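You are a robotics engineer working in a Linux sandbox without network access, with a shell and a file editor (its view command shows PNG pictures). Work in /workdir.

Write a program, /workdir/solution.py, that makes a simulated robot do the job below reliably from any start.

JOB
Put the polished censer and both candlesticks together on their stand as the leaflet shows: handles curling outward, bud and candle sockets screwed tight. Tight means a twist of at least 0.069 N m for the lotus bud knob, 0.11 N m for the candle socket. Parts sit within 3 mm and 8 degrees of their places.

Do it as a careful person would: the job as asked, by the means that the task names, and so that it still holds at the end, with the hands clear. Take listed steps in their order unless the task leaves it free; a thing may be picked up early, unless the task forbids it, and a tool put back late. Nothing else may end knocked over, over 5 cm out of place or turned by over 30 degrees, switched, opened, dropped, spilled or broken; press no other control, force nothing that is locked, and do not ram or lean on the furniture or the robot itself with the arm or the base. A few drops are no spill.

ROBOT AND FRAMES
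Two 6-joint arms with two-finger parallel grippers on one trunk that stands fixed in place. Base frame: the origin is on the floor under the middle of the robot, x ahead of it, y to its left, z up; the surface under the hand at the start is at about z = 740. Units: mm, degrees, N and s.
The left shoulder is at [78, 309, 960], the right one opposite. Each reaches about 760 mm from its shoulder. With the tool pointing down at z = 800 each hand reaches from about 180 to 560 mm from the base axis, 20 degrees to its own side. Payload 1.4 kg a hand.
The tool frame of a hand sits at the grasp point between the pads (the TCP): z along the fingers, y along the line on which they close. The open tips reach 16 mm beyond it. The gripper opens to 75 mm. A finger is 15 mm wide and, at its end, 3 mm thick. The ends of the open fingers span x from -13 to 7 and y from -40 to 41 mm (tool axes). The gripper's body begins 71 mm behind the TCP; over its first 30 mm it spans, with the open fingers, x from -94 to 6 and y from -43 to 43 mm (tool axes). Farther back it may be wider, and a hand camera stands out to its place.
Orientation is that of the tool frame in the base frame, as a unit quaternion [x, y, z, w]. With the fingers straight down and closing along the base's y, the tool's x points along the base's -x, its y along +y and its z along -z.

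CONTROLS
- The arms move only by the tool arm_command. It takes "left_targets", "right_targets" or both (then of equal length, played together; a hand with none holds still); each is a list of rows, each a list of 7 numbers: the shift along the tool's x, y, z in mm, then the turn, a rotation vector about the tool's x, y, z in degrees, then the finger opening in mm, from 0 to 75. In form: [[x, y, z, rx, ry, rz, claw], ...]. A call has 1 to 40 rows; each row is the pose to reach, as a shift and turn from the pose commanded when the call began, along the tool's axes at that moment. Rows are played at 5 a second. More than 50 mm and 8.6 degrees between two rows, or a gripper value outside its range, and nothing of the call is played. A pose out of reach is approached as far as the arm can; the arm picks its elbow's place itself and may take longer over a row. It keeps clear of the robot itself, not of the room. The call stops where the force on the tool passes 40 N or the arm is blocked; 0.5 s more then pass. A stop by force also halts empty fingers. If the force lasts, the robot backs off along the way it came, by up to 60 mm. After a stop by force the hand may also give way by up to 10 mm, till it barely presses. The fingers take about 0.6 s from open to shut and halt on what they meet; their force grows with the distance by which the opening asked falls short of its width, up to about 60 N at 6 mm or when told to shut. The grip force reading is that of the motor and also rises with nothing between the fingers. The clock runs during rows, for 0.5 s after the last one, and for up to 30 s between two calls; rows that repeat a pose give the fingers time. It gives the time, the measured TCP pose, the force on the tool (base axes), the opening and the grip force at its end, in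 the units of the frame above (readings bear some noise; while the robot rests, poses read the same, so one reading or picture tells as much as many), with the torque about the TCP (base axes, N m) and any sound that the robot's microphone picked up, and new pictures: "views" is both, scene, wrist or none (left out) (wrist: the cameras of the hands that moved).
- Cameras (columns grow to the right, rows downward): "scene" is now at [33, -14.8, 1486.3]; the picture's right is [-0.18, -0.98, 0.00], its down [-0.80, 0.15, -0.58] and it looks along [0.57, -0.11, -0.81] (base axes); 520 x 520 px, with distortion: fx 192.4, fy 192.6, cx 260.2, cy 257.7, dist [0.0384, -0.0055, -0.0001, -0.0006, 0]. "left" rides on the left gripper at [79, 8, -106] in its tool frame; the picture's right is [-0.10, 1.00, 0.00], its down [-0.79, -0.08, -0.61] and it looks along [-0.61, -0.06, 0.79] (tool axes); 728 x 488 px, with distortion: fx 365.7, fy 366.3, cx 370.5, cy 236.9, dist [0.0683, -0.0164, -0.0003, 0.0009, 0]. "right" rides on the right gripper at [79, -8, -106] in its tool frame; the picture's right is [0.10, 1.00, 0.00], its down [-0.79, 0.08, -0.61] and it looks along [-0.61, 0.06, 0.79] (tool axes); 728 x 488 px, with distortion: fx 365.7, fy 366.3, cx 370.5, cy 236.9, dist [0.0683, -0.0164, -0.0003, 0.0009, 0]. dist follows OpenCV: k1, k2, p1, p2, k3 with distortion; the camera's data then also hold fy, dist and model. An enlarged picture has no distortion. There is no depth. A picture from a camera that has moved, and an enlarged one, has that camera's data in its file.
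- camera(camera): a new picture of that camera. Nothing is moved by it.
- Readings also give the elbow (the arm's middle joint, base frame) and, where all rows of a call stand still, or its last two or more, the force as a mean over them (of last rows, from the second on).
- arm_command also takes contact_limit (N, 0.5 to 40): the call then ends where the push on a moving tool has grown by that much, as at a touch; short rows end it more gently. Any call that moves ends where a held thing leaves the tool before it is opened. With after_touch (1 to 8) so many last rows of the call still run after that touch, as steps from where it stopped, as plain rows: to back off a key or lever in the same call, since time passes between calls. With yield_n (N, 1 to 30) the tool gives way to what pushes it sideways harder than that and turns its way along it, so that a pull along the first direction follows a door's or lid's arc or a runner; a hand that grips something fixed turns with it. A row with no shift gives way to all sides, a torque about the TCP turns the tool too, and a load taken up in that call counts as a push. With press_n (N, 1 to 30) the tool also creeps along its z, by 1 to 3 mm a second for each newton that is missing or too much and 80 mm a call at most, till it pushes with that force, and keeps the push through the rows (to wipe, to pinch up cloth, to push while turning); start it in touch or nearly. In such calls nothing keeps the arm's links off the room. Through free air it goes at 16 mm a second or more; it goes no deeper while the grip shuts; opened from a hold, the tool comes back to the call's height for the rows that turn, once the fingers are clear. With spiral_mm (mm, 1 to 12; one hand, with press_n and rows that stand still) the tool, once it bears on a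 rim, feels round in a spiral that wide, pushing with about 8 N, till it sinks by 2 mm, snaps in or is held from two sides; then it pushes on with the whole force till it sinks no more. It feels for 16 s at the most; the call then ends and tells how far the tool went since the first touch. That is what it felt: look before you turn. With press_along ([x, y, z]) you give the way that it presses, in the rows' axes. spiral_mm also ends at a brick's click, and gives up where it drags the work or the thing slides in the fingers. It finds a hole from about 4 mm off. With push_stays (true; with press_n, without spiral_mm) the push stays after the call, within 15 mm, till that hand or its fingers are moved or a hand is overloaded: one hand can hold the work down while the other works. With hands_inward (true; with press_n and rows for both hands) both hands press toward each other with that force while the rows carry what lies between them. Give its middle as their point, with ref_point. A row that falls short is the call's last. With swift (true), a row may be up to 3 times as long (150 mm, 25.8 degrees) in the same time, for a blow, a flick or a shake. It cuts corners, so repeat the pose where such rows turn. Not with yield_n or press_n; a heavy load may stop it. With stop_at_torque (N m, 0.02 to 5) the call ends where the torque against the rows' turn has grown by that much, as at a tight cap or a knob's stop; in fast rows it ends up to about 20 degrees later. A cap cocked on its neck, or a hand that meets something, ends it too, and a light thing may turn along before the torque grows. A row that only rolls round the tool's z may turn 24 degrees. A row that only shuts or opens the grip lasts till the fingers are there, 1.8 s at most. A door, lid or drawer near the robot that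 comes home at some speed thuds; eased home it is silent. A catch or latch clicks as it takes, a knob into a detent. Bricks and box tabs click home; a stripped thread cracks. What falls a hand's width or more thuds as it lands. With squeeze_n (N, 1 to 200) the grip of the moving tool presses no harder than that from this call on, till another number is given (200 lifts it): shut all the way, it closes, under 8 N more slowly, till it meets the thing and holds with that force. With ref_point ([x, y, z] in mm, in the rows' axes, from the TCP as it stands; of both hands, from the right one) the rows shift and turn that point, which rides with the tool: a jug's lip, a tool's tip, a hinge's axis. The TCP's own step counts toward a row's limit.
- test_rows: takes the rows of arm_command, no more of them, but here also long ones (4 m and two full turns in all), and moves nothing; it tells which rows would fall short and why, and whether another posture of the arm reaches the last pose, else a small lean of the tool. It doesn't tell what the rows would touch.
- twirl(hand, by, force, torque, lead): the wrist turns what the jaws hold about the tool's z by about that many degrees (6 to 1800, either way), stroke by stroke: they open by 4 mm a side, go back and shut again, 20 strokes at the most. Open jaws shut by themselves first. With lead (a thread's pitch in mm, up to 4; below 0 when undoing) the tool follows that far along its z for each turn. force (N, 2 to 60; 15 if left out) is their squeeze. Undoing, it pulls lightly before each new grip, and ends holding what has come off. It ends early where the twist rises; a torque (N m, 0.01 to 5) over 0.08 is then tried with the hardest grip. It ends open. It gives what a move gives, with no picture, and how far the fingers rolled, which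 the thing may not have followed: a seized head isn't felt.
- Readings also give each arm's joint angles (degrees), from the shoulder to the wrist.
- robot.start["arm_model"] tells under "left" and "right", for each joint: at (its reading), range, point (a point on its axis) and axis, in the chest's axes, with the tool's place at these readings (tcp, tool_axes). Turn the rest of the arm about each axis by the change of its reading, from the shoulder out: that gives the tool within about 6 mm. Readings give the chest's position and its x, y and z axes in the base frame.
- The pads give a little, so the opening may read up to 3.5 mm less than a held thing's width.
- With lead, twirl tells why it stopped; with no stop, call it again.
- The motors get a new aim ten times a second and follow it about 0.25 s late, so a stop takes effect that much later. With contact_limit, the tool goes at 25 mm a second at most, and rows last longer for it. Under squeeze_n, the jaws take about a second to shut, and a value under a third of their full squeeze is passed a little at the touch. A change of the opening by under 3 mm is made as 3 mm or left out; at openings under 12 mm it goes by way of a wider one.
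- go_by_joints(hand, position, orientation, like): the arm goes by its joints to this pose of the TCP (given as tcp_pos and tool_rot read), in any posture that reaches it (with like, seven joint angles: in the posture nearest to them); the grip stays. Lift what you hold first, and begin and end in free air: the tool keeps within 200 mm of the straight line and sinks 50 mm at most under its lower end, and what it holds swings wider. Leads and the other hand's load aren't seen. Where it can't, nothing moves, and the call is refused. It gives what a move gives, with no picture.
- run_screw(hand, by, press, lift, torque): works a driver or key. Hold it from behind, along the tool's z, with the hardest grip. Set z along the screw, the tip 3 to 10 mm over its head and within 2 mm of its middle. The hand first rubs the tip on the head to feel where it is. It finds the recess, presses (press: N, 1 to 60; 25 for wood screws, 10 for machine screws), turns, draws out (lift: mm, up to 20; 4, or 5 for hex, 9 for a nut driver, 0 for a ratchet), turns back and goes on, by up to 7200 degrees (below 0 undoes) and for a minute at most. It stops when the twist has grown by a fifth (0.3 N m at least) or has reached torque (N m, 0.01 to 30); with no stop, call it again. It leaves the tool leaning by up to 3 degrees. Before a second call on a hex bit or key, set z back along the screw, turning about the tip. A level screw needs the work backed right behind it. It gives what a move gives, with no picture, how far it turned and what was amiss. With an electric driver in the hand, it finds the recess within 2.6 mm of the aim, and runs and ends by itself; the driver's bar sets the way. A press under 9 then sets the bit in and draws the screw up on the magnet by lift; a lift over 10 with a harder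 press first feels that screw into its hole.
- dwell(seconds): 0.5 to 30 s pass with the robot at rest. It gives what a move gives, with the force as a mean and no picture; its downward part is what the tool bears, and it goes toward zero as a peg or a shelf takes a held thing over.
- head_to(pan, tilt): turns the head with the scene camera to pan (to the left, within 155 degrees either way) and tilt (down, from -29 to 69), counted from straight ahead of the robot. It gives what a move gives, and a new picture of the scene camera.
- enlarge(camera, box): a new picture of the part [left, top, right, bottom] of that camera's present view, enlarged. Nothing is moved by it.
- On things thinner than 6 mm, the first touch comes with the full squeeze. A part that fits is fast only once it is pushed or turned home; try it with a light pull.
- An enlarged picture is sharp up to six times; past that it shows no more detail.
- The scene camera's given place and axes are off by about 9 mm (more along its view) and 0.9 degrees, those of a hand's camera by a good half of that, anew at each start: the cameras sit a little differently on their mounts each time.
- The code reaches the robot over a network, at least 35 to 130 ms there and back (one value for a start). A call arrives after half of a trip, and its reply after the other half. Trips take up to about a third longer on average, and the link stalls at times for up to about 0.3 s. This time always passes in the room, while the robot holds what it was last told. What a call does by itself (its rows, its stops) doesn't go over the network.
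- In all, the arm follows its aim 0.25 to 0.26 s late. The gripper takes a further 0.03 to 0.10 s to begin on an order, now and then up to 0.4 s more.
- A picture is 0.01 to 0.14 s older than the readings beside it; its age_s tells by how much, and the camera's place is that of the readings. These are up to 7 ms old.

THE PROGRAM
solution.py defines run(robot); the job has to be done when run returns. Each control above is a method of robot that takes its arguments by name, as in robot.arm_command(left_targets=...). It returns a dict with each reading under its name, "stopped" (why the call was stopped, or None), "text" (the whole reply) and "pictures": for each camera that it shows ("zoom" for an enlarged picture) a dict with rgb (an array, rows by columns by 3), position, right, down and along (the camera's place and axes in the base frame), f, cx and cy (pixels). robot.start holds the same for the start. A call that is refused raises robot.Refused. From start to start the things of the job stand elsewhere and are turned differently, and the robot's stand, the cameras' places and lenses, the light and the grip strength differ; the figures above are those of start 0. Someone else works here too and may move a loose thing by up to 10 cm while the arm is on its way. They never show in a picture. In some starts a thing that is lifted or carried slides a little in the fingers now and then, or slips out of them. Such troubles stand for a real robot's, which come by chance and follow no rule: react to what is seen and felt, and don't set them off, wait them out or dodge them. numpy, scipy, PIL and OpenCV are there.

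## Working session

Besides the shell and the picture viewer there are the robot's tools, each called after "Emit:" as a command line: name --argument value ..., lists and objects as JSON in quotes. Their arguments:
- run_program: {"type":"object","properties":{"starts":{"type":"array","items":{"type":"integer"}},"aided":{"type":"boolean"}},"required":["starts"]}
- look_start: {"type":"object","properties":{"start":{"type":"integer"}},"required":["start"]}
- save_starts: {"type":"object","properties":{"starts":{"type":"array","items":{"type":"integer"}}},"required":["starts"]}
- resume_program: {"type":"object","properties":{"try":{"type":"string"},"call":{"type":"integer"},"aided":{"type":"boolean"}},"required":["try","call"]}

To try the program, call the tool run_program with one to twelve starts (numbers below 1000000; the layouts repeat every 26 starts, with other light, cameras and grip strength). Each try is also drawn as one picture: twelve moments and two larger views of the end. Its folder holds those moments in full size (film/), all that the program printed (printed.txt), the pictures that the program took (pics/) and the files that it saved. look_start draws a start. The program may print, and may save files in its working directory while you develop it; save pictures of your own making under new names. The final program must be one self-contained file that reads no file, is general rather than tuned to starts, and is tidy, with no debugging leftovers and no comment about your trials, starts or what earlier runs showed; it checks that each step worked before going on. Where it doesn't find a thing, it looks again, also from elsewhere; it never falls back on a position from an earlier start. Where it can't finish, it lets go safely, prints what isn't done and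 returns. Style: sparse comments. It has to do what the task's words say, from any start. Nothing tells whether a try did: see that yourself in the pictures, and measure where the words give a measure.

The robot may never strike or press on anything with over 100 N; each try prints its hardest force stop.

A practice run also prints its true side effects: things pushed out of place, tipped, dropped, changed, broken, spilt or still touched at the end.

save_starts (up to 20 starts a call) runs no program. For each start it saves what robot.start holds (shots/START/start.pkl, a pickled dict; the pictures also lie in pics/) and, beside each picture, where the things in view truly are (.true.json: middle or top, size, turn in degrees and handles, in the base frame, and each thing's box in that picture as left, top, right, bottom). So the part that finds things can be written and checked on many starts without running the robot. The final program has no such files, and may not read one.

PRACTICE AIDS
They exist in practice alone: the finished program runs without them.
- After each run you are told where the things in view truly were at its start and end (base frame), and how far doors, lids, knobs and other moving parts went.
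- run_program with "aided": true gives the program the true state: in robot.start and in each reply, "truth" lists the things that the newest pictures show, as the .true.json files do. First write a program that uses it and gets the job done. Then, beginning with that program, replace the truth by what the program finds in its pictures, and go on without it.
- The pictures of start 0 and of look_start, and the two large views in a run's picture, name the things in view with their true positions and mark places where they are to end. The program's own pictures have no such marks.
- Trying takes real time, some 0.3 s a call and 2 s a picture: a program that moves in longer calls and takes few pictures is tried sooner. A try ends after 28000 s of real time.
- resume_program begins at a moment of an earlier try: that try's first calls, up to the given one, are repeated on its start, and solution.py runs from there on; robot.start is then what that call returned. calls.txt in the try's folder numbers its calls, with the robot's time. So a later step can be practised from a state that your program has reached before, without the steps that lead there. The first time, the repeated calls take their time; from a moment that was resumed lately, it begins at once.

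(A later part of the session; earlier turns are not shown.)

Emit:
run_program --starts '[74,49,50]'

```text
start 74: the program ran to its end; ended at 416 s after 322 calls; force stops 0; side effects: none; picture: runs/067_start74/film.png
truly, at the start (base frame, mm): altar stand middle [317.0, -106.0, 752.0], turned -89.0 degrees; censer plinth middle [208.0, -273.0, 751.0], turned -173.0 degrees; censer bowl middle [426.0, -406.0, 774.0], turned 144.0 degrees; censer lid middle [196.0, -139.0, 758.0], turned 173.0 degrees; censer handle middle [413.0, 212.0, 779.0], turned 17.0 degrees; candlestick foot middle [534.0, 52.0, 794.0], turned -31.0 degrees; candlestick stem middle [254.0, 178.0, 767.0], turned -113.0 degrees; wax dish middle [378.0, 344.0, 746.0], turned -135.0 degrees; censer handle middle [429.0, 158.0, 779.0], turned 17.0 degrees; candlestick foot middle [340.0, -556.0, 794.0], turned 51.0 degrees; candlestick stem middle [405.0, -202.0, 767.0], turned -106.0 degrees; wax dish middle [308.0, -365.0, 746.0], turned -177.0 degrees; lotus bud knob middle [401.0, 61.0, 750.0], turned 2.0 degrees; candle socket middle [192.0, 42.0, 751.0], turned 81.0 degrees; candle socket middle [417.0, -105.0, 751.0], turned 168.0 degrees; handle block middle [412.0, 182.0, 751.0], turned -73.0 degrees
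truly, at the end (base frame, mm): altar stand middle [317.0, -106.0, 752.0], turned -89.0 degrees; censer plinth middle [317.0, -106.0, 769.0], turned -89.0 degrees; censer bowl middle [317.0, -106.0, 807.0], turned -89.0 degrees; censer lid middle [196.0, -139.0, 758.0], turned 173.0 degrees; censer handle middle [413.0, 212.0, 779.0], turned 17.0 degrees; candlestick foot middle [534.0, 52.0, 794.0], turned -31.0 degrees; candlestick stem middle [254.0, 178.0, 767.0], turned -113.0 degrees; wax dish middle [378.0, 344.0, 746.0], turned -135.0 degrees; censer handle middle [429.0, 158.0, 779.0], turned 17.0 degrees; candlestick foot middle [340.0, -556.0, 794.0], turned 51.0 degrees; candlestick stem middle [405.0, -202.0, 767.0], turned -106.0 degrees; wax dish middle [308.0, -365.0, 746.0], turned -177.0 degrees; lotus bud knob middle [401.0, 61.0, 750.0], turned 2.0 degrees; candle socket middle [301.0, 263.0, 751.0], turned 176.0 degrees; candle socket middle [417.0, -105.0, 751.0], turned 168.0 degrees
no lid is within reach
no lid is within reach
the socket is not where it was
nothing can be pushed into the open
no lid is within reach
no lid is within reach
nothing can be pushed into the open
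no lid is within reach
no lid is within reach
nothing can be pushed into the open
no lid is within reach
no lid is within reach
Not in place: lid, bud, handle, foot, stem, dish, socket

start 49: the program ran to its end; ended at 1421 s after 876 calls; force stops 0; side effects: none; picture: runs/067_start49/film.png
truly, at the start (base frame, mm): altar stand middle [385.0, -50.0, 752.0], turned -90.0 degrees; censer plinth middle [384.0, 183.0, 751.0], turned 144.0 degrees; censer bowl middle [506.0, -409.0, 774.0], turned 118.0 degrees; censer lid middle [501.0, 91.0, 758.0], turned 155.0 degrees; censer handle middle [405.0, 362.0, 779.0], turned 11.0 degrees; candlestick foot middle [259.0, 163.0, 794.0], turned 4.0 degrees; candlestick stem middle [474.0, 195.0, 767.0], turned 107.0 degrees; wax dish middle [557.0, -95.0, 746.0], turned -98.0 degrees; censer handle middle [415.0, 307.0, 779.0], turned 11.0 degrees; candlestick foot middle [539.0, -262.0, 794.0], turned 101.0 degrees; candlestick stem middle [342.0, -433.0, 767.0], turned 165.0 degrees; wax dish middle [416.0, -260.0, 746.0], turned 21.0 degrees; lotus bud knob middle [479.0, -81.0, 750.0], turned -109.0 degrees; candle socket middle [308.0, 289.0, 751.0], turned -11.0 degrees; candle socket middle [309.0, -284.0, 751.0], turned -74.0 degrees; handle block middle [400.0, 333.0, 751.0], turned -79.0 degrees
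truly, at the end (base frame, mm): altar stand middle [385.0, -50.0, 752.0], turned -90.0 degrees; censer plinth middle [385.0, -50.0, 769.0], turned 89.0 degrees; censer bowl middle [385.0, -50.0, 807.0], turned 88.0 degrees; censer lid middle [386.0, -49.0, 854.0], turned -70.0 degrees; censer handle middle [383.0, -103.0, 843.0], turned -91.0 degrees; candlestick foot middle [386.0, 65.0, 812.0], turned 110.0 degrees; candlestick stem middle [386.0, 65.0, 819.0], turned 168.0 degrees; wax dish middle [386.0, 65.0, 853.0], turned -22.0 degrees; censer handle middle [387.0, 4.0, 843.0], turned 89.0 degrees; candlestick foot middle [384.0, -165.0, 812.0], turned -132.0 degrees; candlestick stem middle [384.0, -166.0, 819.0], turned -45.0 degrees; wax dish middle [384.0, -165.0, 853.0], turned 146.0 degrees; lotus bud knob middle [386.0, -49.0, 879.0], turned -79.0 degrees; candle socket middle [386.0, 65.0, 872.0], turned -1.0 degrees; candle socket middle [384.0, -165.0, 872.0], turned 93.0 degrees; handle block middle [399.0, 333.0, 751.0], turned -79.0 degrees
the bowl is not where it was
the bud is tight at 0.17 N m
the socket is tight at 0.28 N m
the socket is tight at 0.26 N m
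The set is assembled.

start 50: the program ran to its end; ended at 1515 s after 896 calls; force stops 0; side effects: none; picture: runs/067_start50/film.png
truly, at the start (base frame, mm): altar stand middle [390.0, -197.0, 752.0], turned 89.0 degrees; censer plinth middle [412.0, 198.0, 751.0], turned 65.0 degrees; censer bowl middle [583.0, -255.0, 774.0], turned -47.0 degrees; censer lid middle [281.0, -56.0, 758.0], turned 173.0 degrees; censer handle middle [562.0, 369.0, 779.0], turned -32.0 degrees; candlestick foot middle [257.0, 315.0, 794.0], turned 117.0 degrees; candlestick stem middle [429.0, 393.0, 767.0], turned 151.0 degrees; wax dish middle [587.0, 226.0, 746.0], turned 32.0 degrees; censer handle middle [532.0, 322.0, 779.0], turned -32.0 degrees; candlestick foot middle [559.0, 4.0, 794.0], turned -14.0 degrees; candlestick stem middle [581.0, -64.0, 767.0], turned -58.0 degrees; wax dish middle [280.0, -199.0, 746.0], turned -89.0 degrees; lotus bud knob middle [303.0, 78.0, 750.0], turned 57.0 degrees; candle socket middle [593.0, 133.0, 751.0], turned 67.0 degrees; candle socket middle [485.0, -316.0, 751.0], turned -112.0 degrees; handle block middle [538.0, 351.0, 751.0], turned -122.0 degrees
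truly, at the end (base frame, mm): altar stand middle [415.0, 114.0, 752.0], turned 84.0 degrees; censer plinth middle [415.0, 113.0, 769.0], turned 84.0 degrees; censer bowl middle [415.0, 113.0, 807.0], turned 83.0 degrees; censer lid middle [416.0, 113.0, 854.0], turned 31.0 degrees; censer handle middle [421.0, 166.0, 843.0], turned 84.0 degrees; candlestick foot middle [403.0, -1.0, 812.0], turned 125.0 degrees; candlestick stem middle [402.0, -1.0, 819.0], turned 143.0 degrees; wax dish middle [426.0, 230.0, 853.0], turned 125.0 degrees; censer handle middle [408.0, 60.0, 843.0], turned -97.0 degrees; candlestick foot middle [426.0, 229.0, 812.0], turned 137.0 degrees; candlestick stem middle [426.0, 230.0, 819.0], turned 70.0 degrees; wax dish middle [403.0, -1.0, 853.0], turned -50.0 degrees; lotus bud knob middle [416.0, 113.0, 879.0], turned -36.0 degrees; candle socket middle [426.0, 229.0, 872.0], turned 166.0 degrees; candle socket middle [403.0, -1.0, 872.0], turned -100.0 degrees
the bud is tight at 0.25 N m
the socket is tight at 0.33 N m
the socket is tight at 0.24 N m
The set is assembled.
```

```bash
cd /workdir; ls runs/067_start74 runs/067_start74/pics | head -80; cat src/f_plan.py
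```

```text
runs/067_start74:
calls.txt
film
film.png
pics
printed.txt
solution.py

runs/067_start74/pics:
000_left.json
000_left.png
000_right.json
000_right.png
000_scene.json
000_scene.png
008_scene.json
008_scene.png
009_zoom.json
009_zoom.png
010_zoom.json
010_zoom.png
011_zoom.json
011_zoom.png
012_zoom.json
012_zoom.png
013_zoom.json
013_zoom.png
014_zoom.json
014_zoom.png
015_zoom.json
015_zoom.png
016_zoom.json
016_zoom.png
020_zoom.json
020_zoom.png
021_left.json
021_left.png
025_left.json
025_left.png
028_left.json
028_left.png
032_left.json
032_left.png
039_zoom.json
039_zoom.png
040_right.json
040_right.png
043_right.json
043_right.png
047_right.json
047_right.png
050_right.json
050_right.png
054_right.json
054_right.png
056_right.json
056_right.png
062_right.json
062_right.png
066_right.json
066_right.png
070_right.json
070_right.png
072_right.json
072_right.png
083_right.json
083_right.png
091_right.json
091_right.png
100_right.json
100_right.png
107_right.json
107_right.png
116_right.json
116_right.png
120_right.json
120_right.png
122_right.json
122_right.png
125_right.json
# ---------------------------------------------------------------- choosing grasps

# For each part: how low the fingertips reach on it, and its width for each heading of the hand.
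GRASPS = {
    'stand': (20.3, {-90: 52, 90: 52}),
    'plinth': (15.5, {0: 48, 90: 66}),
    'bowl': (58.5, dict.fromkeys(range(0, 180, 15), 54)),
    'lid': (7, {0: 56}),
    'bud': (3.5, {0: 21}),
    'handle': (22, {0: 6, 180: 6, 90: 14, -90: 14}),
    'foot': (42, {0: 6}),
    'stem': (22, {0: 24}),
    'dish': (3.5, {0: 56}),
    'socket': (8, {0: 22}),
}
WALL = shift(62.5)
KEEP_OFF = dict(foot=85, bowl=75, block=75, leaflet=0)
FINGERTIP = np.array([(6.1, 0, 14), (3.8, 0, 16), (-4.6, 0, 16), (-9.1, 0, 14)])
LAID = ROLLING | {'handle'}
SPARE, STOPOVER, EDGEWISE = 14, 5, 10


@cache
def grasps(kind):
    """Tool poses in the part's frame, by grasp and symmetric copy, and each grasp's width."""
    floor, widths = GRASPS[kind]
    found = []
    for heading, lean in product(widths, range(-135, 140, 5)):
        edgewise = kind == 'handle' and heading % 180 > 0
        least = {'stand': -10, 'foot': -55}.get(kind, -35)
        if not (abs(lean) > 50 if edgewise else kind in LAID or least <= lean < 70):
            continue
        # The fingertips must not reach past the side on which the part may be lying.
        G = ry(180 - lean) @ shift(*-PAD)
        tip, way = apply(G, FINGERTIP), np.sign(lean) * (kind in LAID and abs(lean) > 25)
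        back = way * max((way * tip[:, 0]).max() - (1.2 if edgewise else 4.7 if kind == 'handle' else 7.3), 0)
        G = rz(heading) @ shift(-back, 0, floor - 5 * edgewise - tip[:, 2].min()) @ G
        G = shift(2.2) @ G if kind == 'handle' else G
        found.append((WALL @ G if kind == 'stand' else G, widths[heading]))
    for a, b in product((0, 5, 10), (90, -90)) if kind in SCREWED else ():
        found.append((shift(*SHAPES[kind].mid) @ rz(a) @ rx(b) @ shift(*-PAD - (1, 0, 2.5)), SHAPES[kind].hi[2]))
    return symmetries(kind) @ np.array([G for G, _ in found])[:, None], np.array([width for _, width in found])


def opened(width):
    """How far the fingers open round a part."""
    return np.minimum(width + np.minimum(SPARE, 1.5 * width), 75)


def lean_of(tools):
    return np.degrees(np.arctan2(-tools[..., 2, 0], -tools[..., 2, 2]))


def steep(tools, slack):
    return (tools[..., 2, 2] < -.4 + .04 * slack) & (abs(tools[..., 2, 1]) < .3 + .05 * slack)


def tool_costs(arm, tools, width, relief, rise, slack=False):
    """How awkward each tool pose is to reach from above; infinite where it cannot be done.

    Plans keep a reserve, which slack frees once the part is in the hand.
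    """
    costs = np.full(tools.shape[:-2], np.inf)
    at = np.nonzero(steep(tools, slack))
    T, width = tools[at], np.broadcast_to(width, costs.shape)[at]
    q = arm.solve(np.array([T, shift(z=rise) @ T]))
    room, bend = margin(q).min(0), np.nan_to_num(q[..., 2]).min(0) - KINK
    ok = (room > 5 - 3 * slack) & (bend > 16 - 6 * slack)
    T, (q, raised), width, at = T[ok], q[:, ok], width[ok], tuple(i[ok] for i in at)
    cost = ((np.maximum(14 - room[ok], 0) / 6) ** 2 + (np.maximum(50 - bend[ok], 0) / 18) ** 2 + (q[:, 4] / 50) ** 2
            + (q[:, 5] / 110) ** 2 + ((lean_of(T) - 12) / 30) ** 2 + (T[:, 2, 1] / .2) ** 2)
    for i in np.array_split(np.arange(len(T)), 1 + len(T) // 1000) if len(T) else ():
        shut, free, wide = (relief.under_fingers(T[i], gap, slack) for gap in
                            (width[i], opened(width[i]), width[i] + SPARE + 10))
        hand = relief.under_hand(T[i])
        clear = (np.minimum(shut, free) > 1.5 - 1.5 * slack) & (hand > 8 - 4 * slack)
        clear &= clear_of_robot(arm, np.array([q[i], raised[i]]), 8 - 7 * slack).all(0)
        cost[i] += np.where(clear, (np.maximum(25 - hand, 0) / 12) ** 2 + 2 * (wide < 1.5), np.inf)
    costs[at] = cost
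    return costs


def headroom(kind, T):
    """How far above its grasp the hand is clear of a part."""
    shape = SHAPES[kind]
    return max(25, .7 * shape.radius) if (tilt(T) > 30).any() else shape.hi[2] - GRASPS[kind][0] + 16


def site_costs(bench, kind, T, relief, rise=None):
    """Costs of a part at T, or at each of several like poses, by arm, grasp and copy."""
    G, widths = grasps(kind)
    tools, rise = T[..., None, None, :, :] @ G, rise or headroom(kind, T)
    costs = np.min([np.stack([tool_costs(arm, tools, widths[:, None], relief, rise, slack) for arm in bench.arms], -3)
                    + 15 * slack for slack in {False, bench.setbacks > 1}], 0)
    if kind == 'handle':
        costs += EDGEWISE * (widths[:, None] > 6)
    return costs + .4 * bench.setbacks * bench.rng.random(costs.shape[-3:])


def for_turning(costs):
    """Costs of the copies of a grasp as the middle of a stroke."""
    return np.mean([np.roll(costs, k, -1) for k in range(-2, 3)], 0)


def free_places(bench, kind, relief, barred, lying):
    """Poses in which a part could be set down on the table."""
    shape, places = SHAPES[kind], []
    radius = norm(shape.corners[:, :2], axis=1).max() + 12
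    disc = radius * np.array([(r * np.cos(a), r * np.sin(a), 0) for r in (0, .5, 1) for a in np.arange(12) * .52])
    for x, y in product(np.arange(150, 600, 30), np.arange(-540, 541, 30)):
        X = disc + (x, y, TABLE)
        if relief.above(X, relief.coarse) > -1 and bench.on_top(X[:1], radius + 45) and not barred(kind, X[0]):
            places.append(shift(x, y))
    sides = FALLEN[kind][:1 if kind in ROUND else None] if lying else [np.eye(4)]
    ways = [rz(a) @ side for side in sides for a in range(0, 360 if lying or kind not in ROUND else 1, 30)]
    poses = [resting(kind, P @ R @ shift(*-shape.mid)) for P in places for R in ways]
    return np.array([poses[i] for i in bench.rng.permutation(len(poses))[:160]]).reshape(-1, 4, 4)


def landings(arm, kind, grip, width, places, relief, slack=False):
    """Tool poses that set a held part down, by place, spin and slant, with their costs.

    A part that rights itself may be let go a little aslant, and any part a little above the table.
    """
    slants = np.arange(-15, 16, 5) if kind in ROLLING | {'foot'} else np.zeros(1)
    tools = (places[:, None] @ symmetries(kind) @ inv(grip) @ shift(*PAD))[:, :, None] @ ry(slants) @ shift(*-PAD)
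    costs = np.full(tools.shape[:3], np.inf)
    at = np.nonzero(steep(tools, slack))
    low = apply(tools[at] @ grip, SHAPES[kind].corners[::3])[..., 2].min(-1)
    lift = (low + 2.5 - apply(tools[at], FINGERTIP)[..., 2].min(-1)).clip(0, 3)
    tools[at] = shift(z=TABLE - low + lift) @ tools[at]
    costs[at] = tool_costs(arm, tools[at], width, relief, 25, slack) + .3 * (slants[at[2]] / 5) ** 2 + .2 * lift
    return tools, costs


def seat_costs(bench, kind, seat):
    costs = site_costs(bench, kind, seat.pose, bench.relief([occupant(bench.things, seat)]), seat.depth + 25)
    if kind in SCREWED:
        costs = np.where(grasps(kind)[0][..., 2, 2] < -.72, for_turning(costs), np.inf)
    return 2 * costs.min(-1)


def near(stands, reserve=15, tools=np.zeros((0, 4, 4))):
    """A test of whether a part is in the way of a stand, or of the hand, at one of these poses."""
    hull = apply(tools, np.r_[HAND_HULL, FINGER_HULL + (0, 37, 0), FINGER_HULL - (0, 41, 0)]).reshape(-1, 3)

    def barred(kind, X):
        local, size = abs(apply(inv(stands), X[None])[..., 0, :2]), SHAPES[kind].hi
        low = hull[hull[:, 2] < TABLE + size[2] + 10 + reserve]
        return ((local < SHAPES['stand'].hi[:2] + KEEP_OFF.get(kind, 55) + reserve).all(-1).any()
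                or (norm((low - X)[:, :2], axis=1) < size[0] + 20 + reserve).any())
    return barred


def relief_at_turn(bench, thing):
    """The table as it will be when it is this part's turn, without the part."""
    built = bench.all('stand')
    for kind, (base, places, _) in STEPS.items():
        built += [Thing(kind, t.T @ T) for t in built if t.kind == base for T in places]
        if kind == thing.kind:
            break
    used = {t.kind for t in built} - {thing.kind}
    return Relief(built + [t for t in bench.things if t is not thing and t.kind not in used])


Move = namedtuple('Move', 'cost arm tool width places onward', defaults=(None, None))


def route(bench, thing, goal, barred, stopover=True):
    """The first move of the best way to take a part to a goal, given as costs by arm and grasp.

    Without a goal, any place will do from which it can be taken later, upright if possible.
    """
    kind, relief = thing.kind, bench.relief([thing])
    start = site_costs(bench, kind, thing.T, relief)
    G, widths = grasps(kind)
    # The curl of an upright handle keeps the fingers from coming down on its edges.
    curl = np.where((widths > 6) & (kind == 'handle'), np.inf, 0)
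    take = start.min(-1) + (curl if tilt(thing.T) < 30 else 0)

    def move(a, g, cost, *stop):
        return Move(take[a, g] + cost, bench.arms[a], G[g, start[a, g].argmin()], widths[g], *stop)

    total = take + (np.inf if goal is None else goal)
    a, g = np.unravel_index(total.argmin(), total.shape)
    best = move(a, g, np.inf if goal is None else goal[a, g])
    if best.cost < STOPOVER + 2 or not stopover:
        return best
    if kind == 'handle' and goal is not None:
        seats = [s for s in handle_stations(bench.things) if occupant(bench.things, s) in (None, thing)]
        there = site_costs(bench, kind, np.array([s.pose for s in seats]).reshape(-1, 4, 4), relief).min(-1)
        onward = STOPOVER + (there + curl + goal).min((1, 2))
        hops = STOPOVER + (there[:, None] + curl + there).min((2, 3))
        for _ in range(2):
            onward = np.minimum(onward, (hops + onward).min(1, initial=np.inf))
        for seat, costs in zip(seats, there + onward[:, None, None]):
            a, g = np.unravel_index((take + costs).argmin(), take.shape)
            best = min(best, move(a, g, costs[a, g], seat), key=lambda m: m.cost)
        goal = np.minimum(goal, (there + onward[:, None, None]).min(0, initial=np.inf))
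    for lying in [False] * (kind != 'handle') + [True] * (kind in LAID):
        if lying and (best.cost < 2 * STOPOVER + 5 or kind == 'handle' and thing.base):
            break
        places = free_places(bench, kind, relief, barred, lying)
        there = site_costs(bench, kind, places, relief_at_turn(bench, thing) if goal is None else relief).min(-1)
        if lying and kind in ROLLING:
            raising = abs(G[:, 0, 2, 2] + np.cos(np.radians(45))) < .05
            onward = 2 * STOPOVER + 4 + np.where(raising, there, np.inf).min((1, 2))
        else:
            onward = STOPOVER + (there + (0 if goal is None else goal)).min((1, 2))
        onward += norm(places[:, :2, 3] - thing.T[:2, 3], axis=1) / 250
        places, onward = (x[np.argsort(onward)[:60]] for x in (places, onward))
        for a, g in zip(*np.nonzero(take + onward.min(initial=np.inf) < best.cost)):
            costs = landings(bench.arms[a], kind, inv(G[g, 0]), widths[g], places, relief)[1].min((1, 2)) + onward
            best = min(best, move(a, g, costs.min(), places, onward), key=lambda m: m.cost)
    return best


def next_move(bench, kind):
    """The part of this kind to take next, its move and the seat that it is meant for."""
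    barred = near(bench.all('stand')[0].T)
    for seat in open_seats(bench.things, kind):
        goal = seat_costs(bench, kind, seat)
        loose = [t for t in bench.all(kind) if not t.home and occupant(bench.things, seat) in (None, t)]
        for stopover in False, True:
            moves = {t: route(bench, t, goal, barred, stopover) for t in loose}
            thing = min(moves, key=lambda t: moves[t].cost, default=None)
            if thing and moves[thing].cost < (np.inf if stopover else STOPOVER + 2):
                return thing, moves[thing], seat
    raise Trouble(f'no {kind} is within reach')


def rehearse(bench):
    """The cost of the hardest step, were the set built with the stand where it is."""
    trial, worst = copy(bench), 0
    trial.things = [t for t in bench.things if t.home or t.kind in ('block', 'leaflet', 'handle')]
    for kind in STEPS:
        while seats := open_seats(trial.things, kind):
            seat = seats[0]
            cost = seat_costs(trial, kind, seat).min()
            if kind == 'handle' and any(not t.home for t in trial.all(kind)):
                try:
                    thing, move, seat = next_move(trial, kind)
                except Trouble:
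                    return np.inf
                trial.things.remove(thing)
                cost = move.cost - 2 * STOPOVER
            part, worst = Thing(kind, seat.pose), max(worst, cost)
            part.base, part.home = seat.base, True
            trial.things.append(part)
    return worst


def stand_move(bench):
    """The next move toward a place for the stand at which each handle goes straight into its ear."""
    stand, loose = bench.all('stand')[0], loose_parts(bench)
    fixed, relief = bench.relief([stand, *loose]), bench.relief([stand])
    grid = product(range(340, 540, 20), range(-160, 161, 20), range(0, 180, 12))
    places = np.array([shift(x, y, TABLE) @ rz(a) for x, y, a in grid])
    # A stand that lies aslant hides what it lies on.
    plan, taken = stand.shape.rough * [1.1, 1.35, 0], bench.relief(loose) if tilt(stand.T) > 1 else fixed
    places = places[[bench.on_top(apply(T, stand.shape.corners[:4]), 25)
                     and taken.above(apply(T, plan), taken.coarse) > -1 for T in places]]

    def costs(kind, T, rise=None):
        return site_costs(bench, kind, places @ T, fixed, rise).min(-1)

    def holding(T):
        return np.minimum(site_costs(bench, 'stand', T, relief), site_costs(bench, 'stand', T, fixed) + 3)

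    take = np.min([site_costs(bench, 'handle', t.T, bench.relief([t, *loose])).min(-1) for t in bench.all('handle')], 0)
    total = sum((take.clip(0, 30) + 2 * costs('handle', shift(z=34) @ T, 60)).min((1, 2)) for T in STEPS['handle'][1])
    far = np.maximum(norm((places - stand.T)[:, :2, 3], axis=1) / 45, abs(wrap(yaw(places) - yaw(stand.T), 180)) / 27)
    total += 4 * (far > 1) + .2 * far + [3 * sum(near(T, 0)(t.kind, t.centre) for t in loose) for T in places]
    best, start = np.argsort(total)[:150], holding(stand.T)
    places, total = places[best], total[best]
    total += sum(costs('foot', shift(z=95) @ T, 30).min((1, 2)) for T in STEPS['foot'][1])
    end = holding(places)
    total = total[:, None, None] + start.min(-1) + end.min(-1)
    if np.isinf(total.min(initial=np.inf)):
        raise Trouble('there is no better place for the stand')
    i, a, g = np.unravel_index(total.argmin(), total.shape)
    (G, widths), stands = grasps('stand'), np.array([stand.T, places[i]])
    tools = G[g, [start[a, g].argmin(), end[i, a, g].argmin()]]
    blocking = [t for t in loose if near(places[i], 0)(t.kind, t.centre)
                or np.isinf(tool_costs(bench.arms[a], stands @ tools, widths[g], Relief([t]), 25)).any()]
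    if blocking:
        return clear_away(bench, blocking, near(stands, tools=stands @ tools))
    return stand, Move(total.min(), bench.arms[a], tools[0], widths[g], places[[i]], 0), None


def loose_parts(bench):
    return [t for t in bench.things if t.kind in STEPS and not t.base]


def clear_away(bench, things, barred):
    moves = {t: route(bench, t, None, barred) for t in things}
    thing = min(moves, key=lambda t: moves[t].cost, default=None)
    if not thing or np.isinf(moves[thing].cost):
        raise Trouble('nothing can be cleared away')
    return thing, moves[thing], None


def best_shove(bench, things):
    """The part, the arm and the first and last tool pose of a push with shut fingers that brings it into the open."""
    options, slants = [], rz(np.arange(0, 360, 30))[:, None] @ ry(180 - np.arange(-20, 61, 10))
    for thing, way in product(things, rz(np.arange(0, 360, 15))):
        X, ahead, rest = apply(thing.T, thing.shape.rough), way[:3, 0], bench.relief([thing])
        if any(rest.above(X + s * ahead, rest.bare) < -3 for s in (15, 30, 45)) or not bench.on_top(X + 45 * ahead, 40):
            continue
        low = X[X[:, 2] < X[:, 2].min() + 20]
        tip = low.mean(0) + ahead * ((low - low.mean(0)) @ ahead).min() - 14 * ahead
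        tips = shift(*tip[:2], X[:, 2].min() + 5) @ way @ slants
        path = np.array([shift(*s * ahead) @ tips @ shift(z=-16) for s in (0, 28, 56)])
        then = min(site_costs(bench, thing.kind, shift(*45 * ahead) @ thing.T, rest).min(), 30)
        for arm in bench.arms:
            costs = tool_costs(arm, path[0], 0, bench.relief(), 40, True) + 3 * abs(tips[..., :3, 0] @ ahead)
            costs += tool_costs(arm, path, 0, rest, 40, True).max(0)
            i, j = np.unravel_index(costs.argmin(), costs.shape)
            options.append((costs.min() + then, thing, arm, path[0, i, j], path[-1, i, j]))
    cost, *shove = min(options, key=lambda option: option[0], default=[np.inf])
    if np.isinf(cost):
        raise Trouble('nothing can be pushed into the open')
    return shove


def hemmed_in(bench):
    """The loose parts that will be hard to get at once the set has grown beside them."""
    def cost(thing, relief):
        return site_costs(bench, thing.kind, thing.T, relief).min()

    return [t for t in loose_parts(bench) if t.lifts < 2 and near(bench.all('stand')[0].T, 120)(t.kind, t.centre)
            and cost(t, relief_at_turn(bench, t)) > cost(t, bench.relief([t])) + 8]


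def with_room(bench, kind):
    """The next move for this kind of part or, where loose parts hinder it, a move that clears one of them away."""
    def without(things):
        trial = copy(bench)
        trial.things = [t for t in bench.things if t not in things]
        return next_move(trial, kind)

    with suppress(Trouble):
        return without([])
    hindering = [t for t in loose_parts(bench) if t.kind != kind]
    wanted, move, _ = without(hindering)
    for thing in sorted(hindering, key=lambda t: -norm(t.centre - wanted.centre)):
        if len(hindering) > 1:
            with suppress(Trouble):
                move = without(set(hindering) - {thing})[1]
                hindering.remove(thing)
    in_the_way = near(bench.all('stand')[0].T, 40, wanted.T @ move.tool[None])
    return clear_away(bench, hindering, lambda kind, X: in_the_way(kind, X) or any(
        norm((t.centre - X)[:2]) < 90 * t.lifts for t in hindering))
```

View /workdir/runs/067_start74/film.png

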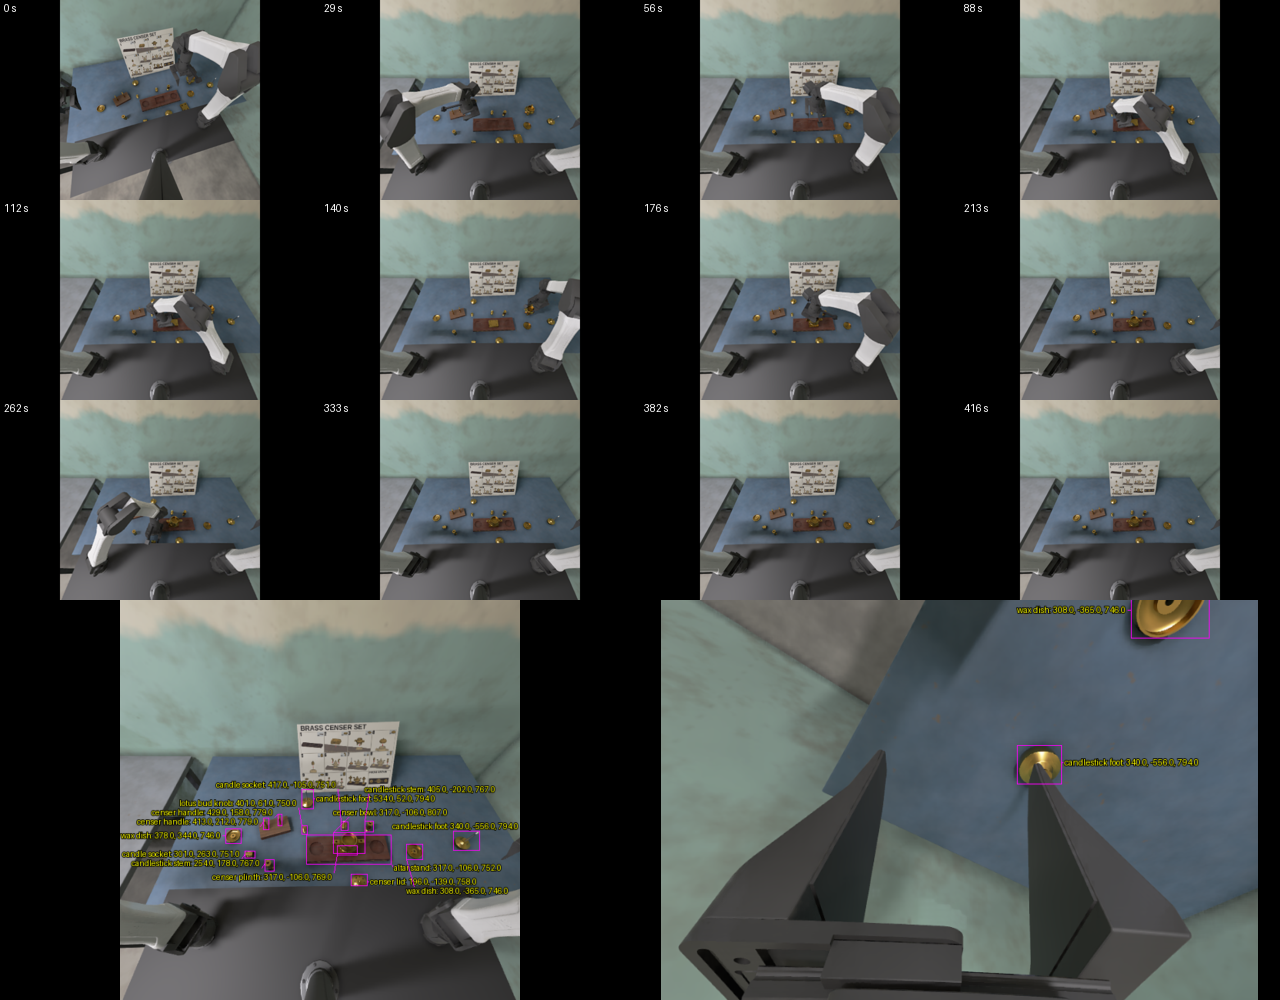

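```bash
cd /workdir && cat src/h_run.py; grep -n "def clear_of_robot" -A32 src/*.py; cat dev/t_48.py; ls runs | tail -30; cat runs/052_start22/printed.txt | head -20; grep -n "lid" runs/052_start22/log.txt | head -20
```

```text
# ---------------------------------------------------------------- the job

HARD = 6
# A picture or a plan that makes no sense is a setback like any other.
FAULTS = Trouble, ValueError, IndexError, cv2.error


def unfinished(bench):
    """The kinds of part that are not yet in place, in the leaflet's order."""
    return [kind for kind in STEPS if sum(t.home for t in bench.all(kind)) < NEEDED[kind]]


def let_go(bench, arm):
    """Leaves the hand open, empty and raised."""
    thing = arm.held
    if thing:
        arm.rest(4)
        if arm.gap > 2:
            with suppress(Trouble):
                bench.withdraw(arm, 30)
                bench.look_at_held(arm, bench.look(arm))
                put_away(bench, arm)
        if arm.held:
            thing.T = arm.tool @ arm.grip
            bench.forget(thing)
    if arm.opening == 0:
        release(bench, arm, 40)


def choose(bench, kind):
    """The next move toward having the parts of this kind in place."""
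    for absent in bench.missing('stand', 'block', *STEPS):
        if absent in ('stand', kind) or not bench.setbacks and kind == 'plinth':
            bench.hunt(absent)
    stand = bench.all('stand')[0]
    if kind == 'plinth' and (tilt(stand.T) > 1 or stand.lifts < 4 and rehearse(bench) > HARD):
        with suppress(Trouble):
            return stand_move(bench)
    with suppress(Trouble):
        later = [t for t in hemmed_in(bench) if t.kind != kind or NEEDED[kind] > 1]
        return clear_away(bench, later, near(stand.T))
    return with_room(bench, kind)


def remedy(bench, kind):
    """Loose parts that keep eluding the fingers, or offer no grasp, get a closer look and then a push."""
    awkward = [t for t in loose_parts(bench) if t.kind == kind and (
        norm((t.centre - bench.lost_at)[:2]) < 25 or site_costs(bench, kind, t.T, bench.relief([t])).min() > 15)]
    if awkward and bench.setbacks in (2, 5, 8):
        bench.forget(awkward[0])
        bench.hunt(kind)
    elif awkward and bench.setbacks in (3, 6, 9):
        shove(bench, *best_shove(bench, awkward))


def recover(bench):
    """Empties the hands and looks afresh."""
    for arm in bench.arms:
        arm.sync()
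    for arm in bench.arms:
        let_go(bench, arm)
    bench.survey()


def assemble(bench):
    moves, record, troubled = 0, sum(t.home for t in bench.things), False
    while unfinished(bench) and bench.setbacks < 12 and moves < 25:
        moves += 1
        try:
            kind = unfinished(bench)[0]
            if troubled:
                troubled = False
                remedy(bench, kind)
            carry_out(bench, *choose(bench, kind))
            if not unfinished(bench):
                bench.survey()
        except (*FAULTS, bench.robot.Refused) as why:
            print(why)
            note('TROUBLE', why, truth_of((unfinished(bench) or ['bud'])[0]))
            bench.setbacks, troubled = bench.setbacks + 1, True
            for _ in range(3):
                with suppress(*FAULTS, bench.robot.Refused):
                    recover(bench)
                    break
        if sum(t.home for t in bench.things) > record:
            moves, record, bench.setbacks = 0, sum(t.home for t in bench.things), 0
        note(bench)


def run(robot):
    bench = Bench(robot)
    try:
        for arm in bench.arms:
            arm.sync()
        bench.survey()
        for arm in bench.arms:
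            bench.calibrate(arm)
        assemble(bench)
    except (*FAULTS, robot.Refused) as why:
        print(why)
        with suppress(*FAULTS, robot.Refused):
            recover(bench)
    print('Not in place: ' + ', '.join(unfinished(bench)) if unfinished(bench) else 'The set is assembled.')
src/e_world.py:31:def clear_of_robot(arm, q, room):
src/e_world.py-32-    """Whether the hand keeps off the base plate, the shoulders and the mast, truly and as the robot reckons."""
src/e_world.py-33-    x, y, z = np.moveaxis(apply(np.array([fk(arm.hand, q), arm.true(q)]), HAND_BALLS[:, :3]), -1, 0)
src/e_world.py-34-    plate = np.hypot(np.maximum(x - 160, 0), np.maximum(z - 860, 0))
src/e_world.py-35-    shoulder = norm([x - 60, abs(y) - 300, np.maximum(z - 1000, 0)], axis=0) - 62
src/e_world.py-36-    return (np.min([plate, shoulder, x - 10], 0) > HAND_BALLS[:, 3] + room).all((0, -1))
src/e_world.py-37-
src/e_world.py-38-
src/e_world.py-39-class Relief:
src/e_world.py-40-    """The height of whatever stands on the table."""
src/e_world.py-41-    CELL, CORNER, SIZE = 2, np.array([-200, -1000]), np.array([700, 1000])
src/e_world.py-42-
src/e_world.py-43-    def __init__(self, things):
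src/e_world.py-44-        height = np.full(self.SIZE, TABLE, np.float32)
src/e_world.py-45-        for thing in things:
src/e_world.py-46-            X = apply(thing.T, thing.shape.skin)
src/e_world.py-47-            if thing.kind == 'leaflet':
src/e_world.py-48-                X = np.concatenate([X + d for d in product((-10, -6, 6, 10), (-10, -6, 6, 10), [10])])
src/e_world.py-49-            np.maximum.at(height, self.cells(X), X[:, 2])
src/e_world.py-50-        self.fine = cv2.dilate(height, np.ones((3, 3)))
src/e_world.py-51-        self.bare = cv2.erode(self.fine, np.ones((3, 3)))
src/e_world.py-52-        self.coarse = cv2.dilate(height, cv2.getStructuringElement(cv2.MORPH_ELLIPSE, (15, 15)))
src/e_world.py-53-
src/e_world.py-54-    def cells(self, X):
src/e_world.py-55-        at = ((X[..., :2] - self.CORNER) / self.CELL).astype(np.int32).clip(0, self.SIZE - 1)
src/e_world.py-56-        return at[..., 0], at[..., 1]
src/e_world.py-57-
src/e_world.py-58-    def above(self, X, height):
src/e_world.py-59-        return (X[..., 2] - height[self.cells(X)]).min(-1)
src/e_world.py-60-
src/e_world.py-61-    def under_fingers(self, tools, gap, slack=False):
src/e_world.py-62-        X = FINGER_HULL + np.multiply.outer(gap, [[0, .5, 0]])
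src/e_world.py-63-        return self.above(apply(tools, np.concatenate([X, X * [1, -1, 1]], -2)), self.bare if slack else self.fine)
from replay import *
from dbg import overlay
import sys
B=Bench.__new__(Bench);B.things=[];B.scene_error=None;B.rng=np.random.default_rng(0);B.arms=[]
lsa=sol.linear_sum_assignment
def spy(w,**k):
    f=sys._getframe(1)
    for row in f.f_locals['rows']:
        if row:
            t=max(row.values(),key=lambda t:t.rating);print('   ',t.centre.round(),' '.join(f'{k}{x.rating:.2f}/{x.score:.2f}' for k,x in sorted(row.items(),key=lambda p:-p[1].rating)))
    return lsa(w,**k)
sol.linear_sum_assignment=spy
sv=Bench.scene_view;last=[0]
def sv2(s): last[0]=sv(s);return last[0]
Bench.scene_view=sv2
survey(B,sys.argv[1],0)
for t in B.things: print(t.kind,t.centre.round(),round(t.score,2),round(t.contrast,2))
im=overlay(vars(sol),last[0],B.things);Image.fromarray(np.array(im)).save('/tmp/s48.png')
056_start30
056_start31
056_start32
056_start34
056_start35
056_start36
056_start37
056_start38
057_start31
058_start14
059_start35
060_start7
061_start7
062_start7
063_start7
064_start39
064_start40
064_start41
064_start42
065_start43
065_start44
065_start45
065_start46
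065_start47
065_start48
066_start36
066_start48
067_start49
067_start50
067_start74
the bud is not where it was
the socket is not where it was
the socket is not where it was
The set is assembled.
1:[15 11s c7] survey gone [] new ['leaf', 'bloc', 'stan', 'hand', 'hand', 'foot', 'bowl', 'stem', 'sock', 'bud', 'dish', 'foot', 'dish', 'stem', 'plin', 'lid', 'sock'] missing []
3:[22 29s c9] look left True d [ 0.7  3.5 -2.3 -0.1 -0.2 -0. ] bloc0.81/0.7 stan0.75/1.0 hand0.59/0.8 foot0.68/0.7 stem0.63/1.0 lid0.62/0.9 sock0.36/0.2
4:[25 34s c9] look left True d [-1.7 -0.1 -1.3  0.1  0.  -0. ] bloc0.65/1.0 stan0.82/0.6 hand0.63/0.9 hand0.60/0.6 bowl0.46/0.7 sock0.65/1.0 dish0.63/0.7 stem0.60/0.6 plin0.71/0.8 lid0.52/0.7
5:[28 37s c10] look left True d [ 0.5  0.7 -0.6  0.1  0.  -0.1] stan0.83/1.0 foot0.73/0.7 sock0.62/1.0 foot0.70/0.9 dish0.66/0.8 plin0.64/0.6 lid0.94/1.0
6:[34 49s c11] look right True d [ 8.8 -4.1  2.1 -2.1  2.3  2.7] stan0.81/0.5 bowl0.61/0.7 dish0.69/1.0 stem0.60/1.0 lid0.70/1.0 sock0.10/0.2
7:[37 53s c11] look right True d [-0.7 -0.9  0.5 -0.2  0.5  0. ] stan0.72/0.4 foot0.70/0.9 stem0.64/0.7 stem0.64/1.0 lid0.82/0.9 sock0.17/0.2
10:[43 62s c19] bring lid left 9.25 [ 201.76 -134.05  758.3 ] True
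11:[48 83s c19] look left True d [ 2.5 -1.2 -0.9  0.2 -0.2  0.2] stan0.67/0.5 plin0.65/0.7 lid0.67/1.0 sock0.07/0.1
12:[50 86s c19] look left True d [-0.2  0.1 -0.3 -0.1 -0.1 -0. ] stan0.59/0.5 plin0.63/0.5 lid0.59/0.9
13:[53 89s c20] look left True d [ 0.3  0.1 -0.4 -0.1 -0.1  0. ] stan0.60/0.4 plin0.64/0.5 lid0.62/0.9
14:[54 90s c20] picked lid [ 0.33  0.67  0.78  0.21  0.13 -0.03] 54.70 56
17:[56 92s c20] held lid  gap 54.7 err(tool axes) [ 0.2  0.1 -0.4] tilt 1 0
20:[59 98s c20] held lid  gap 54.7 err(tool axes) [-0.5 -0.3 -0.6] tilt 1 1
78:[150 228s c32] look left True d [-0.3  1.  -0.5  0.5 -0.8  0.2] stan0.65/0.3 foot0.65/0.8 stem0.63/0.6 plin0.59/0.9 lid0.74/0.9
129:[261 373s c41] bring lid right 0.08 [327.91 152.4  758.3 ] False
130:[264 379s c41] look right True d [ 1.6 -0.3 -1.7 -0.1 -0.2  0. ] bloc0.66/0.7 hand0.54/0.6 hand0.72/0.9 bud0.29/0.3 dish0.63/0.8 stem0.67/0.7 lid0.76/0.7 sock0.37/0.9
131:[266 382s c42] look right True d [ 0.1 -0.2 -1.1 -0.1 -0.1  0. ] bloc0.63/0.5 stem0.72/0.9 lid0.75/0.8
132:[269 385s c42] look right True d [-0.2  0.2  0.5 -0.   0.  -0. ] bloc0.60/0.4 stem0.75/0.9 lid0.76/0.8
133:[270 387s c42] picked lid [-0.59  0.4  -1.37  0.1   0.22 -0.27] 54.40 56
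136:[272 388s c42] held lid  gap 54.4 err(tool axes) [ 0.8  1.  -0.6] tilt 1 0
```

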